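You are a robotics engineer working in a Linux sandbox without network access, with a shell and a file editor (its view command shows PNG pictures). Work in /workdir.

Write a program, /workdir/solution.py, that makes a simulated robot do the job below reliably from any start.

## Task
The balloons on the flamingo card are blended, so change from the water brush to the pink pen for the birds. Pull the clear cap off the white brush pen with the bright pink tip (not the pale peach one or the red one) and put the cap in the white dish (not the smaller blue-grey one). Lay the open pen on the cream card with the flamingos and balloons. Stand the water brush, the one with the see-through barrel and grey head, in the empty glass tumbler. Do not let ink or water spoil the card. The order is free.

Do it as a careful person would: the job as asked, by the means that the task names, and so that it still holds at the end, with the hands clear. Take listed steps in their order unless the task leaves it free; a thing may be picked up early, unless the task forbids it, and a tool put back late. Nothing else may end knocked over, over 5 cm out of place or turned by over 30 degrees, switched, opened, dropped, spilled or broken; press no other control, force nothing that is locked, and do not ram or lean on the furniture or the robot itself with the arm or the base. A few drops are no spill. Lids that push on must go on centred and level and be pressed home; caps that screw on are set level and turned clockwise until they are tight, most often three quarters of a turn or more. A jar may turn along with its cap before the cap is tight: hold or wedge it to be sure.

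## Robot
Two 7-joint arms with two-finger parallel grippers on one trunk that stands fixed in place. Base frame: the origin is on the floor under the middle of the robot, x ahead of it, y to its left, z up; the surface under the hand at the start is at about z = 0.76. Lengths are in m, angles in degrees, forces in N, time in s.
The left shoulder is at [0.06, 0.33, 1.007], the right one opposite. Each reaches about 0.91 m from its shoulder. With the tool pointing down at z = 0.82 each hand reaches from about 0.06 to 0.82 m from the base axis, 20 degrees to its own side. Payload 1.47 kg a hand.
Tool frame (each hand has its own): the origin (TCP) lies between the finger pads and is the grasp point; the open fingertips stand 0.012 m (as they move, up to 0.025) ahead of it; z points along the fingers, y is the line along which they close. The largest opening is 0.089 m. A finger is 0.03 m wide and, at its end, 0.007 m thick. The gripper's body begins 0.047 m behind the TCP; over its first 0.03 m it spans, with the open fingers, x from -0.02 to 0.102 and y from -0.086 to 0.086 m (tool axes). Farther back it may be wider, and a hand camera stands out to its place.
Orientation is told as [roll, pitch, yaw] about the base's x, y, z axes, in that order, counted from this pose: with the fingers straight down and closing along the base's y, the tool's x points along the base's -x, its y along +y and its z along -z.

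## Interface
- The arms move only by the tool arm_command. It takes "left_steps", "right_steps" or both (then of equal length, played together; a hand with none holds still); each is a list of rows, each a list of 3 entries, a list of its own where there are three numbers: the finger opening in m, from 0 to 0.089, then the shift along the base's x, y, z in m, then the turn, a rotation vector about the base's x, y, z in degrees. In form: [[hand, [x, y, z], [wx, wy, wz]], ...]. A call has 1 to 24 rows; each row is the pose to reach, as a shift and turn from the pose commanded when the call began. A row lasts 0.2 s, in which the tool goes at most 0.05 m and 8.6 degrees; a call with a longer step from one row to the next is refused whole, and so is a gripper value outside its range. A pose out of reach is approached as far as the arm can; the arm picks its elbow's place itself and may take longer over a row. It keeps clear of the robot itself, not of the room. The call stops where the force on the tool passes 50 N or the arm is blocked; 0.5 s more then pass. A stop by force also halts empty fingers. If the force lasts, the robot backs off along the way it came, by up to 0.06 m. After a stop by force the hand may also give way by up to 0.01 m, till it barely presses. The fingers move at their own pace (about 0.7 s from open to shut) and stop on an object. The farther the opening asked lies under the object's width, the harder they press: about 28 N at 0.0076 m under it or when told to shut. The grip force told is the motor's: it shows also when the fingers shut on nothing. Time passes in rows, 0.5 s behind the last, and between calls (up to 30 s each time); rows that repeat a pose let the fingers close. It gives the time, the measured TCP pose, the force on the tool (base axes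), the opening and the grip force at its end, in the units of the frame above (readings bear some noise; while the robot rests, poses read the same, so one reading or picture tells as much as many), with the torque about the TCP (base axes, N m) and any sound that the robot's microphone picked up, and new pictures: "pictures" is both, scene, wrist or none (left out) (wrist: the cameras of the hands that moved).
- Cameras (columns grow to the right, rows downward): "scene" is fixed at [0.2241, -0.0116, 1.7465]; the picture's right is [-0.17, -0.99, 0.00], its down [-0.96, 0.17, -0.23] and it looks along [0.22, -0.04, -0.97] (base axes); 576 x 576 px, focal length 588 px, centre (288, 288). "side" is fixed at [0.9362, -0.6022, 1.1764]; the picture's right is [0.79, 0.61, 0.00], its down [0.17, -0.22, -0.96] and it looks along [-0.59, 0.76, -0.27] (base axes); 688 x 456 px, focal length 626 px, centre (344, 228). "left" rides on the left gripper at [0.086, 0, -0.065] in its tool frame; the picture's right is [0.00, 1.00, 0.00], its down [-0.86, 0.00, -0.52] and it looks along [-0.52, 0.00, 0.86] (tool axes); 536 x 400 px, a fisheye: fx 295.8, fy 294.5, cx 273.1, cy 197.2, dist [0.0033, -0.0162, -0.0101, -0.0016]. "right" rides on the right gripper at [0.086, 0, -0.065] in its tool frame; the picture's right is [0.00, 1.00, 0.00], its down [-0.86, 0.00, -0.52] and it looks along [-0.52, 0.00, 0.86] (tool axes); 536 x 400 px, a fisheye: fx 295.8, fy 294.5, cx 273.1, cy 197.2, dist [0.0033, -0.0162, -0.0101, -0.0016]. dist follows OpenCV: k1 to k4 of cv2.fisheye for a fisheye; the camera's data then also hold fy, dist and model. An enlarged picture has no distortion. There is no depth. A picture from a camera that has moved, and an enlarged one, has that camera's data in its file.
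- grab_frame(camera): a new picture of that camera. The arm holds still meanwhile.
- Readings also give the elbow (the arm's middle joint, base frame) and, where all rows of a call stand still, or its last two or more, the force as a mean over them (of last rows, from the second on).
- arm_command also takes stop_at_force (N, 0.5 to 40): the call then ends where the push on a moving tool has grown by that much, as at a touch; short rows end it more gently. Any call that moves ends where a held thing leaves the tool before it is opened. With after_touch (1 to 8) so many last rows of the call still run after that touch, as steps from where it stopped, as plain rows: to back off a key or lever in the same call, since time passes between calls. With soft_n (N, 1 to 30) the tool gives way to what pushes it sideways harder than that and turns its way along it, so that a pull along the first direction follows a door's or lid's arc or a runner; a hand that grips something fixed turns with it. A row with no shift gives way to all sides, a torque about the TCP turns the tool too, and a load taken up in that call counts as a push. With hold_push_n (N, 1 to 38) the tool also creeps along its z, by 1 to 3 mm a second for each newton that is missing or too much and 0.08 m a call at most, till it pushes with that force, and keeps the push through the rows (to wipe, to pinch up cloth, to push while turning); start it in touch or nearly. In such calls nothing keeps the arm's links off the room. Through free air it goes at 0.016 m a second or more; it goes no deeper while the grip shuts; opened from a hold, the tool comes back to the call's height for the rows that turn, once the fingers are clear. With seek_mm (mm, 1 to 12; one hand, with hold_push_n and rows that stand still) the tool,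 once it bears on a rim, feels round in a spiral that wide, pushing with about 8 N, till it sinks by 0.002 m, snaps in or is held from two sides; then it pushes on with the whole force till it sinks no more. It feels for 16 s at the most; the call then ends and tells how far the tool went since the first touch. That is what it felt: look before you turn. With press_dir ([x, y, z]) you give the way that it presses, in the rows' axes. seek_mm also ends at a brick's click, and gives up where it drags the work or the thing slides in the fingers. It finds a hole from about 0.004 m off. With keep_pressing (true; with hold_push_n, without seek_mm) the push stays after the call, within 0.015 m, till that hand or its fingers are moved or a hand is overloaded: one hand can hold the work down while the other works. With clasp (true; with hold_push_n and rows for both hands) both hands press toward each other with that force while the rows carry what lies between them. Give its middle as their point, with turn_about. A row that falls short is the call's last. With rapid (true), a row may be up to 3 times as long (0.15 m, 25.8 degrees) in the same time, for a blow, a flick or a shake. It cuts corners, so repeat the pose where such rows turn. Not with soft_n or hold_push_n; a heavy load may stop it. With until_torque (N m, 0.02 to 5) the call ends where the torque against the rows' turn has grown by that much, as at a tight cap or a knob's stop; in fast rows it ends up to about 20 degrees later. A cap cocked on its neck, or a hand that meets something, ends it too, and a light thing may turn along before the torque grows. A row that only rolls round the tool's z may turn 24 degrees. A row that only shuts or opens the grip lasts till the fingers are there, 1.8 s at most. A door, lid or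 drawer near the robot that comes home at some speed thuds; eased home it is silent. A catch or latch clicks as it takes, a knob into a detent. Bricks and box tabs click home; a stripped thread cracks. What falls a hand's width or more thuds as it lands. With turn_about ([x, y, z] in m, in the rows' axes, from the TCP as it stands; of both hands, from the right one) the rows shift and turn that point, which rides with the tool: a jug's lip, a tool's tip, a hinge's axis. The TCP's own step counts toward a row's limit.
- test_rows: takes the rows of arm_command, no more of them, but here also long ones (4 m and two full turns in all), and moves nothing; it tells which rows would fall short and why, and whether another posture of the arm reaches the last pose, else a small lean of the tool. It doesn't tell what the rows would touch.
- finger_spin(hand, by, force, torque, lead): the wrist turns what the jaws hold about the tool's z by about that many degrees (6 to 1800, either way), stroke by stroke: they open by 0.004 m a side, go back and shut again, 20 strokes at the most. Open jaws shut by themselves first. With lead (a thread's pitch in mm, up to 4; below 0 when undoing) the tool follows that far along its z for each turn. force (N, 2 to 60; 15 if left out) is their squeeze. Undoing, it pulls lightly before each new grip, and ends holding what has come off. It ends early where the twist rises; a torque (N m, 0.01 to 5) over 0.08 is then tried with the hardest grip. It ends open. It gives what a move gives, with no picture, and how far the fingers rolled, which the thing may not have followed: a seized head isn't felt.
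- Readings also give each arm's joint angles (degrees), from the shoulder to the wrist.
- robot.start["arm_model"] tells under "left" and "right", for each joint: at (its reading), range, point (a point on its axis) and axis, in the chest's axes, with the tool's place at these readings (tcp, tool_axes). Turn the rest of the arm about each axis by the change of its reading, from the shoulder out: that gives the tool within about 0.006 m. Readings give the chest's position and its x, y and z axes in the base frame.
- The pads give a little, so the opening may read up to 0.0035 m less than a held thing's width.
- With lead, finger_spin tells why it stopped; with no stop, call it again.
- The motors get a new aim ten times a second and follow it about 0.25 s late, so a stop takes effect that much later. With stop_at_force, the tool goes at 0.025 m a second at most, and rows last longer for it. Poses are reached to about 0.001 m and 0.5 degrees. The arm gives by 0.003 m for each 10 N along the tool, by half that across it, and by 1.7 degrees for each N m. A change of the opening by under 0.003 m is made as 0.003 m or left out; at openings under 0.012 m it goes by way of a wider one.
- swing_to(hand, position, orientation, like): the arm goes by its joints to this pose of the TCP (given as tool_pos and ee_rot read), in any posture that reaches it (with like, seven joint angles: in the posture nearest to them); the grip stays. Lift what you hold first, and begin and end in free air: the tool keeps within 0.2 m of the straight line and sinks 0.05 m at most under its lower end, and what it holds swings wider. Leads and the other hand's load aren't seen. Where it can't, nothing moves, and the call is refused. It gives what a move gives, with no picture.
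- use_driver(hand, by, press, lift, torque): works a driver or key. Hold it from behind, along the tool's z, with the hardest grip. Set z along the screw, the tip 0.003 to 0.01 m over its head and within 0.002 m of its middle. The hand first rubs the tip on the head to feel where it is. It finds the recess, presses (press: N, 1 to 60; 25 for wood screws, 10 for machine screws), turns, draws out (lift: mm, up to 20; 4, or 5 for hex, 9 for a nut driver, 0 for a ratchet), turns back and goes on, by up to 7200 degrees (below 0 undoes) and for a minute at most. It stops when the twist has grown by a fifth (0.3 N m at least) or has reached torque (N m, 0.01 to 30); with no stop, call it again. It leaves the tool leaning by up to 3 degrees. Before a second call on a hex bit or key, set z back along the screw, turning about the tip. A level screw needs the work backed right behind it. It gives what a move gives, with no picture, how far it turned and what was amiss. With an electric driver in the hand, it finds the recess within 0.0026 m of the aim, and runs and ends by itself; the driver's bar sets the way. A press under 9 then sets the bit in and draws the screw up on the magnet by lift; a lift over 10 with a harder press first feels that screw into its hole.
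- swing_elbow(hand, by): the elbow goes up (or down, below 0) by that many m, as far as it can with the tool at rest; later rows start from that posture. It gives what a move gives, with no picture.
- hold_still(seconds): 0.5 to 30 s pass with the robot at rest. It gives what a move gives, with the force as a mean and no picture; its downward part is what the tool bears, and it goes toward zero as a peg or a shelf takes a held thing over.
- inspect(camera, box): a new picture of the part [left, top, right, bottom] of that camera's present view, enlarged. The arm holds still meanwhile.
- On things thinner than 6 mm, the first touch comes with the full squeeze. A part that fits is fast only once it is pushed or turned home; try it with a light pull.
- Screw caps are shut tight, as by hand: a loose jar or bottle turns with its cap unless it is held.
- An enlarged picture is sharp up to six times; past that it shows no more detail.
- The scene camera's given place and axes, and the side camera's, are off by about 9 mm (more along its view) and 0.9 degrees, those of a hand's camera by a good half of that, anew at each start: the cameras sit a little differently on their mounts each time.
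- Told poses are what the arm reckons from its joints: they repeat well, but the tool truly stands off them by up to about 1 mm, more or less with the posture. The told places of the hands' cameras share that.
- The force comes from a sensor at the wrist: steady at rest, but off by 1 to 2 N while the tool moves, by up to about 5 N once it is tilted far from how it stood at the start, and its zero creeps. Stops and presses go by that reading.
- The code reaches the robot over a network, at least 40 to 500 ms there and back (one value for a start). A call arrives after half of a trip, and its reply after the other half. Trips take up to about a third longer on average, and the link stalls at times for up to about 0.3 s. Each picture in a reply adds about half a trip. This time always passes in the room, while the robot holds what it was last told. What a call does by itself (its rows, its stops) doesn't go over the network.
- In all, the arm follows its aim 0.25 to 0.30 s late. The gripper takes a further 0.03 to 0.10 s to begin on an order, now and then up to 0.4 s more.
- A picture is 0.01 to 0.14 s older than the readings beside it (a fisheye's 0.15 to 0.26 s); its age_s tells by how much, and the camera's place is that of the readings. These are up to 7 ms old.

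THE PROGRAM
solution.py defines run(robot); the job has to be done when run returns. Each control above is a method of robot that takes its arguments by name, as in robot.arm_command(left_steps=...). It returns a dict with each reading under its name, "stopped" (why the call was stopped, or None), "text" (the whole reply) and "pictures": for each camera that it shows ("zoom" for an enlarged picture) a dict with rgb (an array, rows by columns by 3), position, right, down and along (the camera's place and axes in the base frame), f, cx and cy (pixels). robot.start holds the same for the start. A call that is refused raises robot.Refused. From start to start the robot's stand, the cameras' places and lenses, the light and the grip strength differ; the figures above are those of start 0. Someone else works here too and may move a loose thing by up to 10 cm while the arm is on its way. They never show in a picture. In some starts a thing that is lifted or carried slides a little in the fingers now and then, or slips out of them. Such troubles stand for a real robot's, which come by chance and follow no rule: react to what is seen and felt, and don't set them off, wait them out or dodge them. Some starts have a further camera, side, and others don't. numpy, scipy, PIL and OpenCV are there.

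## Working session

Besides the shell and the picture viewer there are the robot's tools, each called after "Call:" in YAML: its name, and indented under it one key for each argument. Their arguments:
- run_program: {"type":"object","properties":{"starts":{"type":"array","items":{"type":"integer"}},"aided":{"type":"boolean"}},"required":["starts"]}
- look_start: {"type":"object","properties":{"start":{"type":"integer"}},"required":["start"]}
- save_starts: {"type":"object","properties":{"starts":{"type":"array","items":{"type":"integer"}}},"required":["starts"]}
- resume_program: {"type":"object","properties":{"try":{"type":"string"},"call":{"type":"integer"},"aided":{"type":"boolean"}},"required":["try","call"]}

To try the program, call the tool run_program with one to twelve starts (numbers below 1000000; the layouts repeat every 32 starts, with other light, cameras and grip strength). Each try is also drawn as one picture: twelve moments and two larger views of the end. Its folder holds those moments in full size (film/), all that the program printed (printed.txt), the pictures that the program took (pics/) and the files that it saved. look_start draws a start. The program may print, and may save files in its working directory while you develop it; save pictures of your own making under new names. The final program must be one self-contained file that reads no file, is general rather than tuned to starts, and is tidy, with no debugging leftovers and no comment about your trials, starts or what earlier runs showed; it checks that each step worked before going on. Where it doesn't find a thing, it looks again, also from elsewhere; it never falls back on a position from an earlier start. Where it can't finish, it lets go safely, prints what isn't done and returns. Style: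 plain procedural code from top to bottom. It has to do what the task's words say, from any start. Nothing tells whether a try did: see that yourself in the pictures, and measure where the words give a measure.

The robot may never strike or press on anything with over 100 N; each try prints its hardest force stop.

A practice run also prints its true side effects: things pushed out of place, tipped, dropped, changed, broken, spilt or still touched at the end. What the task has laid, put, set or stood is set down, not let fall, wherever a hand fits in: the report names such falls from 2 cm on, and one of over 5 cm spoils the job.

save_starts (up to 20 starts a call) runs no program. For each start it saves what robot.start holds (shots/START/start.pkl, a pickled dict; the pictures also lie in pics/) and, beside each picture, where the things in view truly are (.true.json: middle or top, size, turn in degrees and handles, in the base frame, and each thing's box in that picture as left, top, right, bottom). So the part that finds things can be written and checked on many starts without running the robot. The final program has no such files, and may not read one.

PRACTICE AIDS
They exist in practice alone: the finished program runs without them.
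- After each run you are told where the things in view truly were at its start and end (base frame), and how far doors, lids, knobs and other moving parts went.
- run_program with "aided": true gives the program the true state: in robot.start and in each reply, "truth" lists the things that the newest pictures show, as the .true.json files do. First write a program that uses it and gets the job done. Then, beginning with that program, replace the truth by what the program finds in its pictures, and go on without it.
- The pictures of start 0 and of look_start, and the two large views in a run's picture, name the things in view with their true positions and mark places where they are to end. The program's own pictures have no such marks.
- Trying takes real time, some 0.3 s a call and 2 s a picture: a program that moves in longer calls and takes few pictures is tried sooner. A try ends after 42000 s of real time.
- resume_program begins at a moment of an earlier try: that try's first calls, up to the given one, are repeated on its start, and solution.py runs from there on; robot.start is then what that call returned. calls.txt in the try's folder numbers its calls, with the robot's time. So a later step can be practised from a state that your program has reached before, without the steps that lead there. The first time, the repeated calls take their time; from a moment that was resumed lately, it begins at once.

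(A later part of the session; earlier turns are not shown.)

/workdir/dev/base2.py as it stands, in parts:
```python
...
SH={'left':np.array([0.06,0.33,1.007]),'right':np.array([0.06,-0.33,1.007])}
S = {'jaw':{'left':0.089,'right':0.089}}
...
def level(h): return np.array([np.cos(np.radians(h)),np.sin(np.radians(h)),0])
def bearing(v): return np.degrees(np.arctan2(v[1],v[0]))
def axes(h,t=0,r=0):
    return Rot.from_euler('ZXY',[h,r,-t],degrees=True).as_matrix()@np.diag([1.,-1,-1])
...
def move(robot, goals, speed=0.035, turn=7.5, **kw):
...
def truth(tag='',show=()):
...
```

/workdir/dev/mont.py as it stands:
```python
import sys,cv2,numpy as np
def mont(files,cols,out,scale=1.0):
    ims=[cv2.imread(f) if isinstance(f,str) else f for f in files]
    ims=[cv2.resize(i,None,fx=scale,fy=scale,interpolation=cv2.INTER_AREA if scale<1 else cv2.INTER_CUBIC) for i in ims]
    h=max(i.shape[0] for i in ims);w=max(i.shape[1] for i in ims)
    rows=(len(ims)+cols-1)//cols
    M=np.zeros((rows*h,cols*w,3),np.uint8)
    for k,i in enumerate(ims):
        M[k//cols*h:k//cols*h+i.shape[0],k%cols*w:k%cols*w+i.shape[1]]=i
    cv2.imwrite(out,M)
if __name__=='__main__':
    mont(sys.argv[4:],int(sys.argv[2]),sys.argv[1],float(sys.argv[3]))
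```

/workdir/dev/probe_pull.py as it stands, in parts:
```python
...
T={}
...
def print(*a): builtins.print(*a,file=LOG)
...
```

View /workdir/view/a.png

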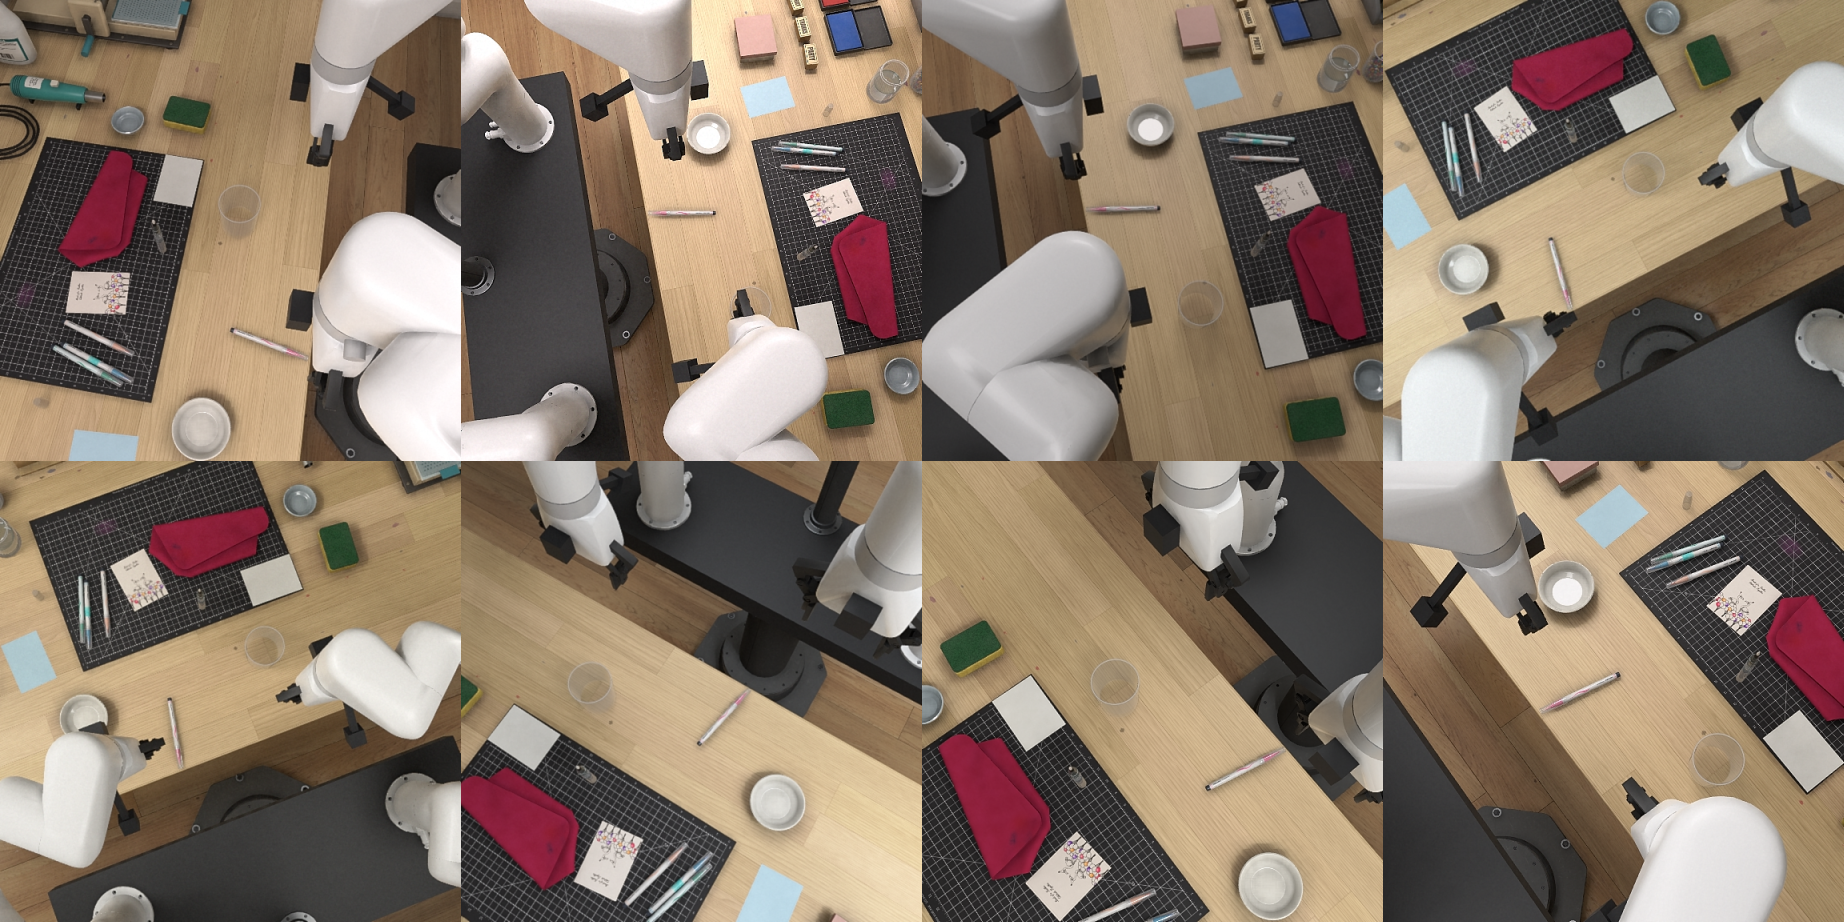

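View /workdir/view/b.png

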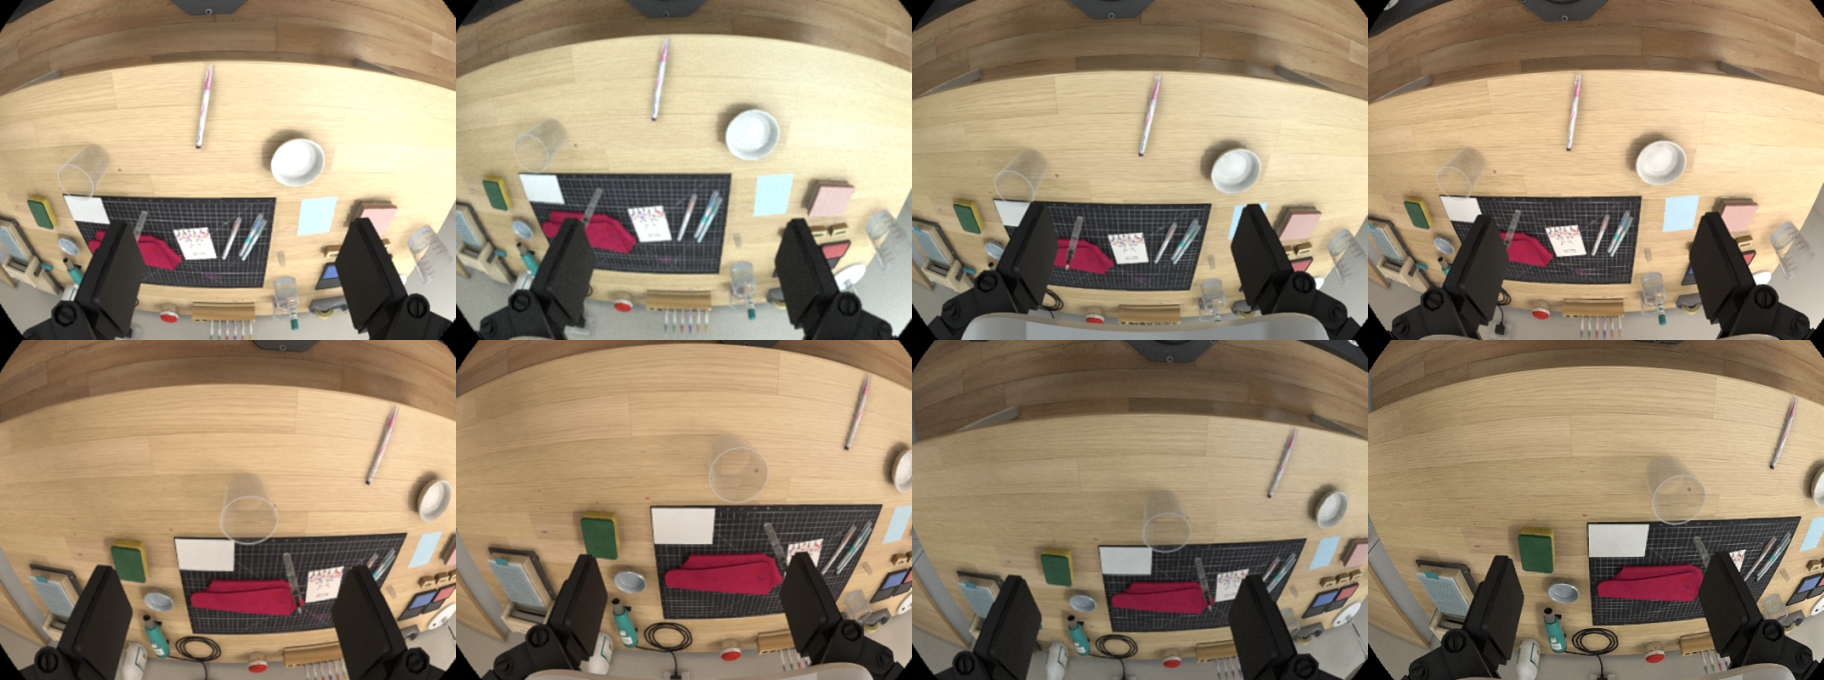

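```bash
cd /workdir && cat > dev/lib.py <<'E'
import numpy as np, cv2, pickle, json, glob, os
from scipy.spatial.transform import Rotation as Rot
np.set_printoptions(suppress=True,linewidth=200,precision=4)
DOWN=np.diag([-1.,1,-1])
def start(n): return pickle.load(open(f'/workdir/shots/{n}/start.pkl','rb'))
def true(n):
    out={}
    for f in glob.glob(f'/workdir/shots/{n}/pics/*.true.json'):
        for t in json.load(open(f))['things']:
            if t['name']=='pen cap' and t['centre'][0]>0.55: continue
            out[t['name']]=t
    return out
def load(p):
    c=json.load(open(p[:-4]+'.json')); c['rgb']=cv2.imread(p)[...,::-1].copy()
    for k in ('position','right','down','along'): c[k]=np.array(c[k])
    return c
def tile(ims,cols,path):
    h=max(i.shape[0] for i in ims); w=max(i.shape[1] for i in ims)
    rows=(len(ims)+cols-1)//cols
    out=np.zeros((rows*(h+2),cols*(w+2),3),np.uint8)
    for k,i in enumerate(ims):
        i=np.clip(np.nan_to_num(i),0,255).astype(np.uint8)
        if i.ndim==2: i=np.dstack([i]*3)
        out[(k//cols)*(h+2):(k//cols)*(h+2)+i.shape[0],(k%cols)*(w+2):(k%cols)*(w+2)+i.shape[1]]=i
    cv2.imwrite('/workdir/view/'+path,out[...,::-1])
E
cat runs/007_start1/pics/002_right.json; echo; cat > dev/t1.py <<'E'
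from lib import *
for n in range(8):
    s=start(n)
    for h in ('left','right'):
        c=s['pictures'][h]; R=Rot.from_euler('xyz',s[h+'_ee_rot'],degrees=True).as_matrix()@DOWN
        print(n,h,R.T@(np.array(c['position'])-s[h+'_tool_pos']),R.T@np.array(c['along']),R.T@np.array(c['right']),c['f'],c['cx'],c['cy'],c['rgb'].shape,s[h+'_opening'])
print({k:type(v) for k,v in c.items()})
E
cd dev && python3 t1.py
```

```text
{"position": [0.563, -0.0885, 0.9917], "right": [0.1727, 0.9849, 0.0001], "down": [0.6134, -0.1077, 0.7824], "along": [0.7707, -0.135, -0.6227], "f": 295.8, "cx": 273.1, "cy": 197.2, "fy": 294.5, "dist": [0.0033, -0.0162, -0.0101, -0.0016], "model": "fisheye", "age_s": 0.206}
0 left [ 0.0866 -0.0002 -0.0637] [-0.5163 -0.0006  0.8564] [-0.0009  1.      0.0002] 295.8 273.1 197.2 (400, 536, 3) 0.0888
0 right [ 0.086  -0.0001 -0.0649] [-0.5167 -0.0014  0.8562] [0.0003 1.     0.0018] 295.8 273.1 197.2 (400, 536, 3) 0.0888
1 left [ 0.0862 -0.0001 -0.0637] [-0.5169 -0.0013  0.8561] [0.0006 1.     0.002 ] 295.8 273.1 197.2 (400, 536, 3) 0.0889
1 right [ 0.0864 -0.0003 -0.065 ] [-0.5178 -0.0017  0.8555] [-0.0002  1.      0.0018] 295.8 273.1 197.2 (400, 536, 3) 0.0889
2 left [ 0.0862  0.0001 -0.0636] [-0.5184  0.      0.8551] [-0.0002  1.     -0.0002] 295.8 273.1 197.2 (400, 536, 3) 0.0888
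2 right [ 0.0865  0.0006 -0.0648] [-0.5184 -0.001   0.8552] [0.0003 1.     0.0013] 295.8 273.1 197.2 (400, 536, 3) 0.0888
3 left [ 0.0864  0.0004 -0.0634] [-0.5183 -0.0007  0.8552] [-0.0008  1.      0.0003] 295.8 273.1 197.2 (400, 536, 3) 0.0887
3 right [ 0.0867 -0.0001 -0.065 ] [-0.5183 -0.0005  0.8552] [-0.0008  1.      0.    ] 295.8 273.1 197.2 (400, 536, 3) 0.0887
4 left [ 0.0864  0.0003 -0.0637] [-0.5175 -0.0008  0.8557] [-0.0004  1.      0.0006] 295.8 273.1 197.2 (400, 536, 3) 0.0888
4 right [ 0.0862 -0.0004 -0.065 ] [-0.5174  0.0003  0.8558] [0.0006 1.     0.    ] 295.8 273.1 197.2 (400, 536, 3) 0.0888
5 left [ 0.0863 -0.0002 -0.0637] [-0.5177 -0.0013  0.8556] [-0.0012  1.      0.0007] 295.8 273.1 197.2 (400, 536, 3) 0.0888
5 right [ 0.0867  0.0003 -0.0648] [-0.5167 -0.0008  0.8561] [-0.0006  1.      0.0007] 295.8 273.1 197.2 (400, 536, 3) 0.0888
6 left [ 0.0864  0.     -0.0641] [-0.5164  0.0011  0.8564] [-0.0002  1.     -0.0014] 295.8 273.1 197.2 (400, 536, 3) 0.0888
6 right [ 0.0863 -0.0001 -0.0649] [-0.5164  0.0006  0.8564] [ 0.      1.     -0.0008] 295.8 273.1 197.2 (400, 536, 3) 0.0888
7 left [ 0.0862 -0.0002 -0.0635] [-0.5177 -0.0004  0.8556] [-0.0019  1.     -0.0008] 295.8 273.1 197.2 (400, 536, 3) 0.0888
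7 right [ 0.0862  0.0005 -0.0651] [-0.5174 -0.0007  0.8558] [-0.0016  1.     -0.0002] 295.8 273.1 197.2 (400, 536, 3) 0.0888
{'position': <class 'numpy.ndarray'>, 'right': <class 'numpy.ndarray'>, 'down': <class 'numpy.ndarray'>, 'along': <class 'numpy.ndarray'>, 'f': <class 'float'>, 'cx': <class 'float'>, 'cy': <class 'float'>, 'fy': <class 'float'>, 'dist': <class 'numpy.ndarray'>, 'model': <class 'str'>, 'age_s': <class 'float'>, 'rgb': <class 'numpy.ndarray'>}
```

```bash
cd /workdir && python3 dev/mont.py view/a.png 4 0.9 runs/007_start{1,2,3,6}/pics/002_right.png runs/007_start{1,2,3,6}/pics/003_right.png runs/007_start{1,2,3,6}/pics/008_right.png runs/007_start{1,2,3,6}/pics/015_left.png
```

```text
[ WARN:0@0.084] global loadsave.cpp:275 findDecoder imread_('runs/007_start3/pics/008_right.png'): can't open/read file: check file path/integrity
[ WARN:0@0.105] global loadsave.cpp:275 findDecoder imread_('runs/007_start3/pics/015_left.png'): can't open/read file: check file path/integrity
Traceback (most recent call last):
  File "/workdir/dev/mont.py", line 12, in <module>
    mont(sys.argv[4:],int(sys.argv[2]),sys.argv[1],float(sys.argv[3]))
    ~~~~^^^^^^^^^^^^^^^^^^^^^^^^^^^^^^^^^^^^^^^^^^^^^^^^^^^^^^^^^^^^^^
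  File "/workdir/dev/mont.py", line 4, in mont
    ims=[cv2.resize(i,None,fx=scale,fy=scale,interpolation=cv2.INTER_AREA if scale<1 else cv2.INTER_CUBIC) for i in ims]
         ~~~~~~~~~~^^^^^^^^^^^^^^^^^^^^^^^^^^^^^^^^^^^^^^^^^^^^^^^^^^^^^^^^^^^^^^^^^^^^^^^^^^^^^^^^^^^^^^^
cv2.error: OpenCV(4.12.0) /io/opencv/modules/imgproc/src/resize.cpp:4208: error: (-215:Assertion failed) !ssize.empty() in function 'resize'
```

View /workdir/view/a.png

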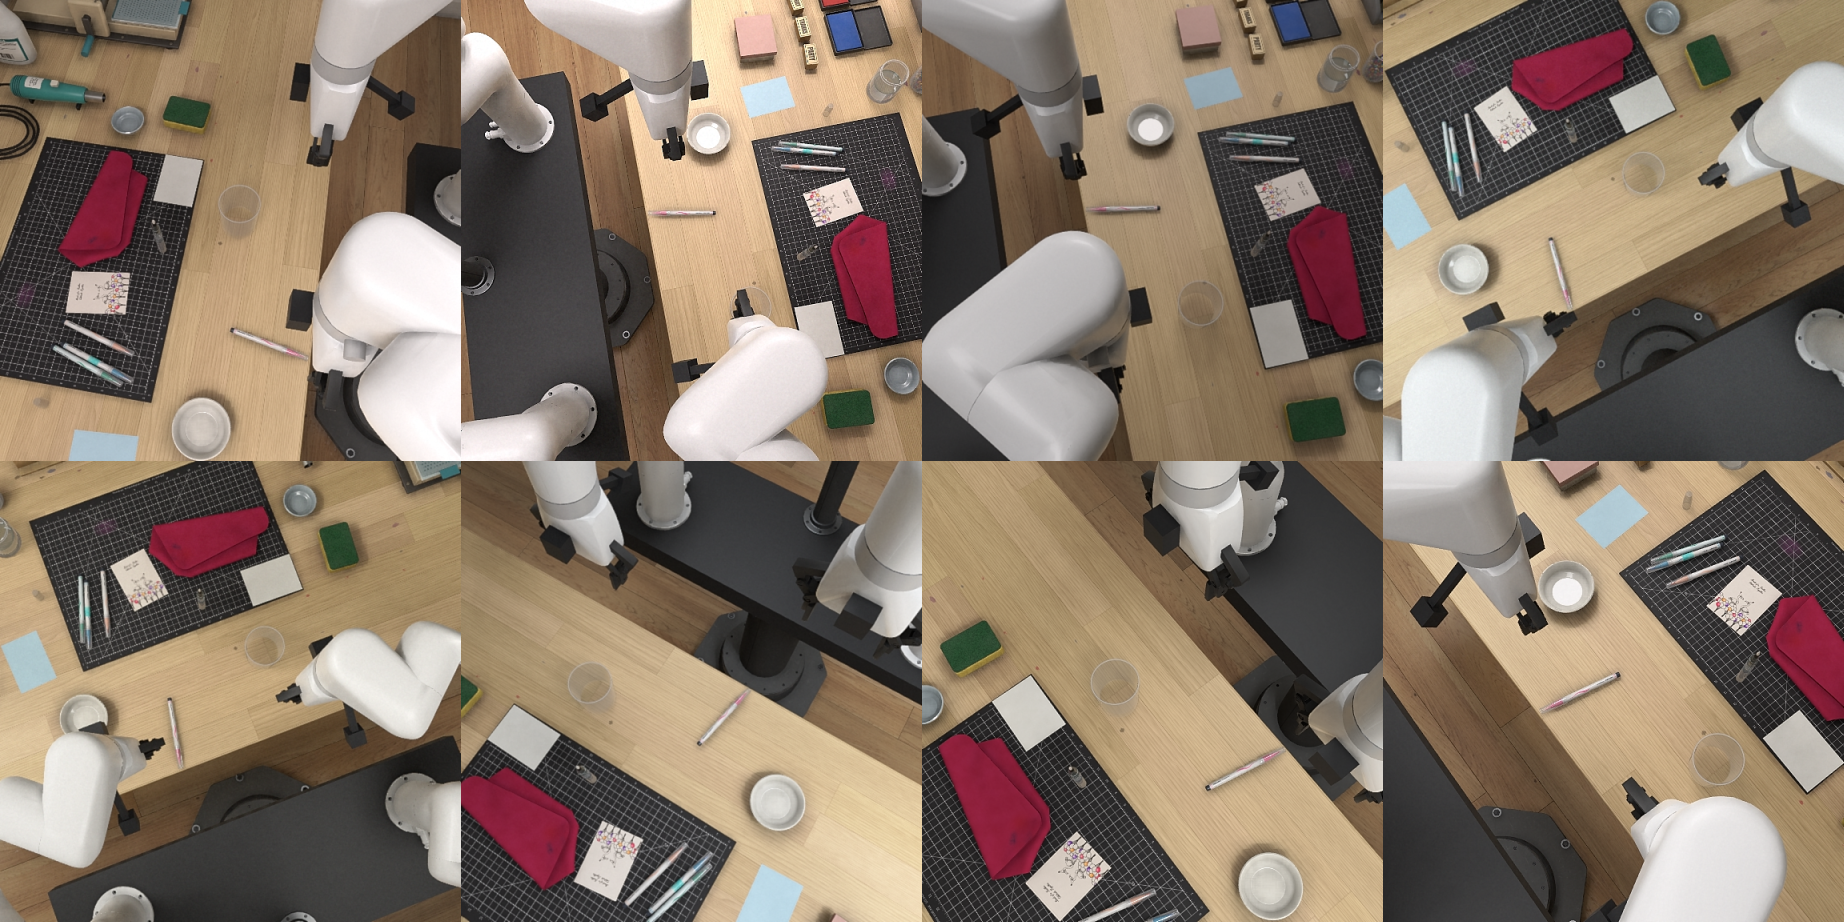

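```bash
cd /workdir && python3 dev/mont.py view/c.png 3 0.9 runs/007_start{1,2,6}/pics/002_right.png runs/007_start{1,2,6}/pics/003_right.png runs/007_start{1,2}/pics/007_right.png runs/007_start1/pics/015_left.png && echo ok
```

```text
ok
```

View /workdir/view/c.png

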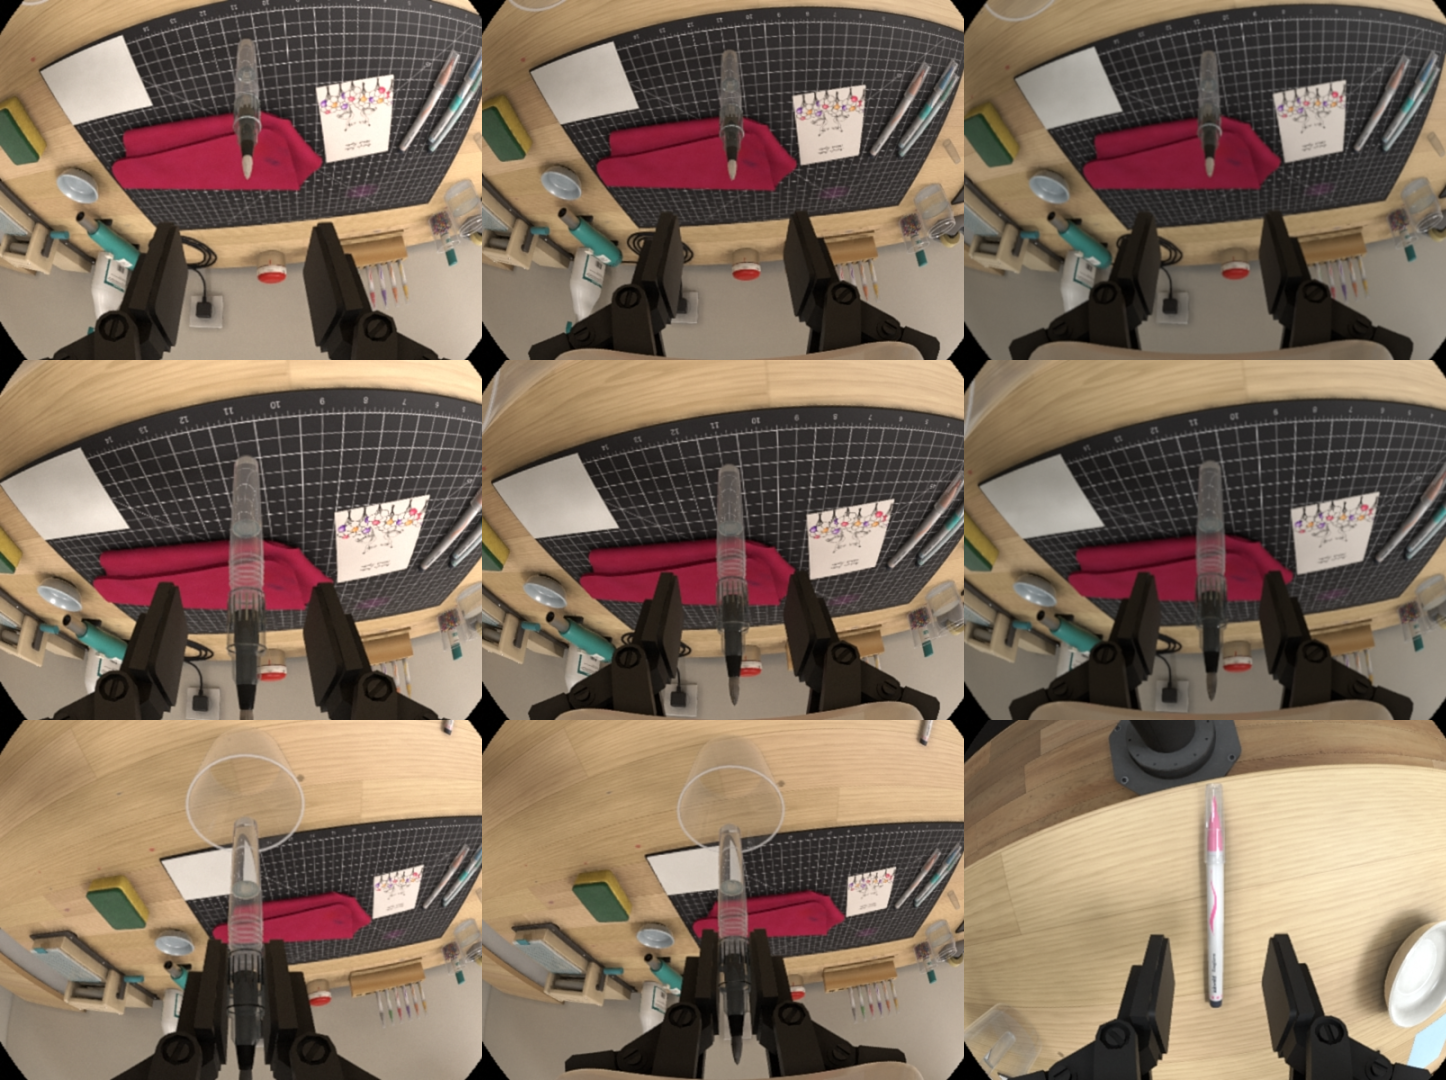

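```bash
cd /workdir
cp dev/base2.py dev/probe_views.py && cat >> dev/probe_views.py <<'E'
def run(robot):
    S['r']=robot.start; truth()
    D={'start':robot.start['pictures']}
    def snap(k):
        D[k]=dict(S['r']['pictures']); truth(k)
        D[k+'_q']={h:S['r'][h+'_joint angles'] for h in SH}; D[k+'_o']={h:S['r'][h+'_opening'] for h in SH}
    move(robot,{'left':([0.58,0.2,1.08],axes(180,0)),'right':([0.58,-0.2,1.08],axes(180,0))},pictures='both'); snap('far')
    move(robot,{'left':([0.40,0.22,1.03],axes(180,15)),'right':([0.40,-0.22,1.03],axes(180,15))},pictures='wrist'); snap('near')
    D['truth']={k:T[k+'_'] for k in ('pen','cap','brush','glass','dish','card')}
    S['jaw']={'left':0.089,'right':0.05}
    b=T['brush'].copy(); R=axes(bearing(b-SH['right'])+150,-20)
    move(robot,{'right':([b[0],b[1],0.96],R),'left':(None,None)},pictures='wrist'); snap('brush')
    t=T['glass']; R=axes(bearing(t-SH['right'])+150,-20)
    move(robot,{'right':([t[0],t[1],0.98],R),'left':(None,None)},pictures='wrist'); snap('glass')
    S['jaw']={'left':0.04,'right':0.089}
    a=T['cap']-T['pen']; h=bearing(a); a=level(h); g=T['pen']-0.015*a
    move(robot,{'left':([g[0],g[1],0.86],axes(h,20)),'right':([0.45,-0.25,1.03],axes(180,15))},pictures='wrist'); snap('pen')
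    D['end']={k:T[k+'_'] for k in ('pen','cap','brush','glass','dish','card')}
    pickle.dump(D,open('views.pkl','wb'))
E
cp dev/probe_views.py solution.py; python3 - <<'E'
import pickle
s=pickle.load(open('shots/0/start.pkl','rb'))
import json
for h in ('left','right'):
    print(h,json.dumps(s['arm_model'][h])[:1500])
E
```

```text
left {"at": [69.79, -27.32, -28.35, 113.94, -12.59, 90.41, -135.86], "range": [[-175.0, 175.0], [-116.0, 118.0], [-175.0, 175.0], [-3.0, 181.0], [-175.0, 175.0], [-95.0, 178.0], [-175.0, 175.0]], "point": [[0.06, 0.33, 0.0], [0.06, 0.33, 0.0], [0.0135, 0.4562, 0.2603], [0.0511, 0.4263, 0.2815], [0.3085, 0.2007, 0.3601], [0.3085, 0.2007, 0.3601], [0.3632, 0.1477, 0.2632]], "axis": [[0.0, 0.0, -1.0], [0.9384, 0.3455, 0.0], [0.1586, -0.4307, -0.8885], [0.6801, 0.7, -0.2179], [-0.7185, 0.6955, -0.0086], [0.6955, 0.7185, 0.0001], [-0.0011, 0.0009, 1.0]], "slides": [false, false, false, false, false, false, false], "tcp": [0.3633, 0.1476, 0.1134], "tool_axes": [[-1.0, -0.0012, -0.0011], [-0.0012, 1.0, -0.0009], [0.0011, -0.0009, -1.0]]}
right {"at": [69.07, -28.13, -27.48, 111.68, -12.62, 93.61, -136.41], "range": [[-175.0, 175.0], [-116.0, 118.0], [-175.0, 175.0], [-3.0, 181.0], [-175.0, 175.0], [-95.0, 178.0], [-175.0, 175.0]], "point": [[0.06, -0.33, 0.0], [0.06, -0.33, 0.0], [0.0107, -0.459, 0.2584], [0.048, -0.4293, 0.2804], [0.3036, -0.209, 0.3774], [0.3036, -0.209, 0.3774], [0.3586, -0.1566, 0.2804]], "axis": [[0.0, 0.0, 1.0], [-0.934, 0.3572, 0.0], [-0.1684, -0.4403, 0.8819], [-0.6833, 0.697, 0.2176], [0.7224, 0.6886, 0.0628], [-0.6899, 0.7239, -0.0005], [0.0002, -0.0005, -1.0]], "slides": [false, false, false, false, false, false, false], "tcp": [0.3587, -0.1566, 0.1306], "tool_axes": [[-1.0, -0.0007, -0.0002], [-0.0007, 1.0, -0.0005],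 [0.0002, -0.0005, -1.0]]}
```

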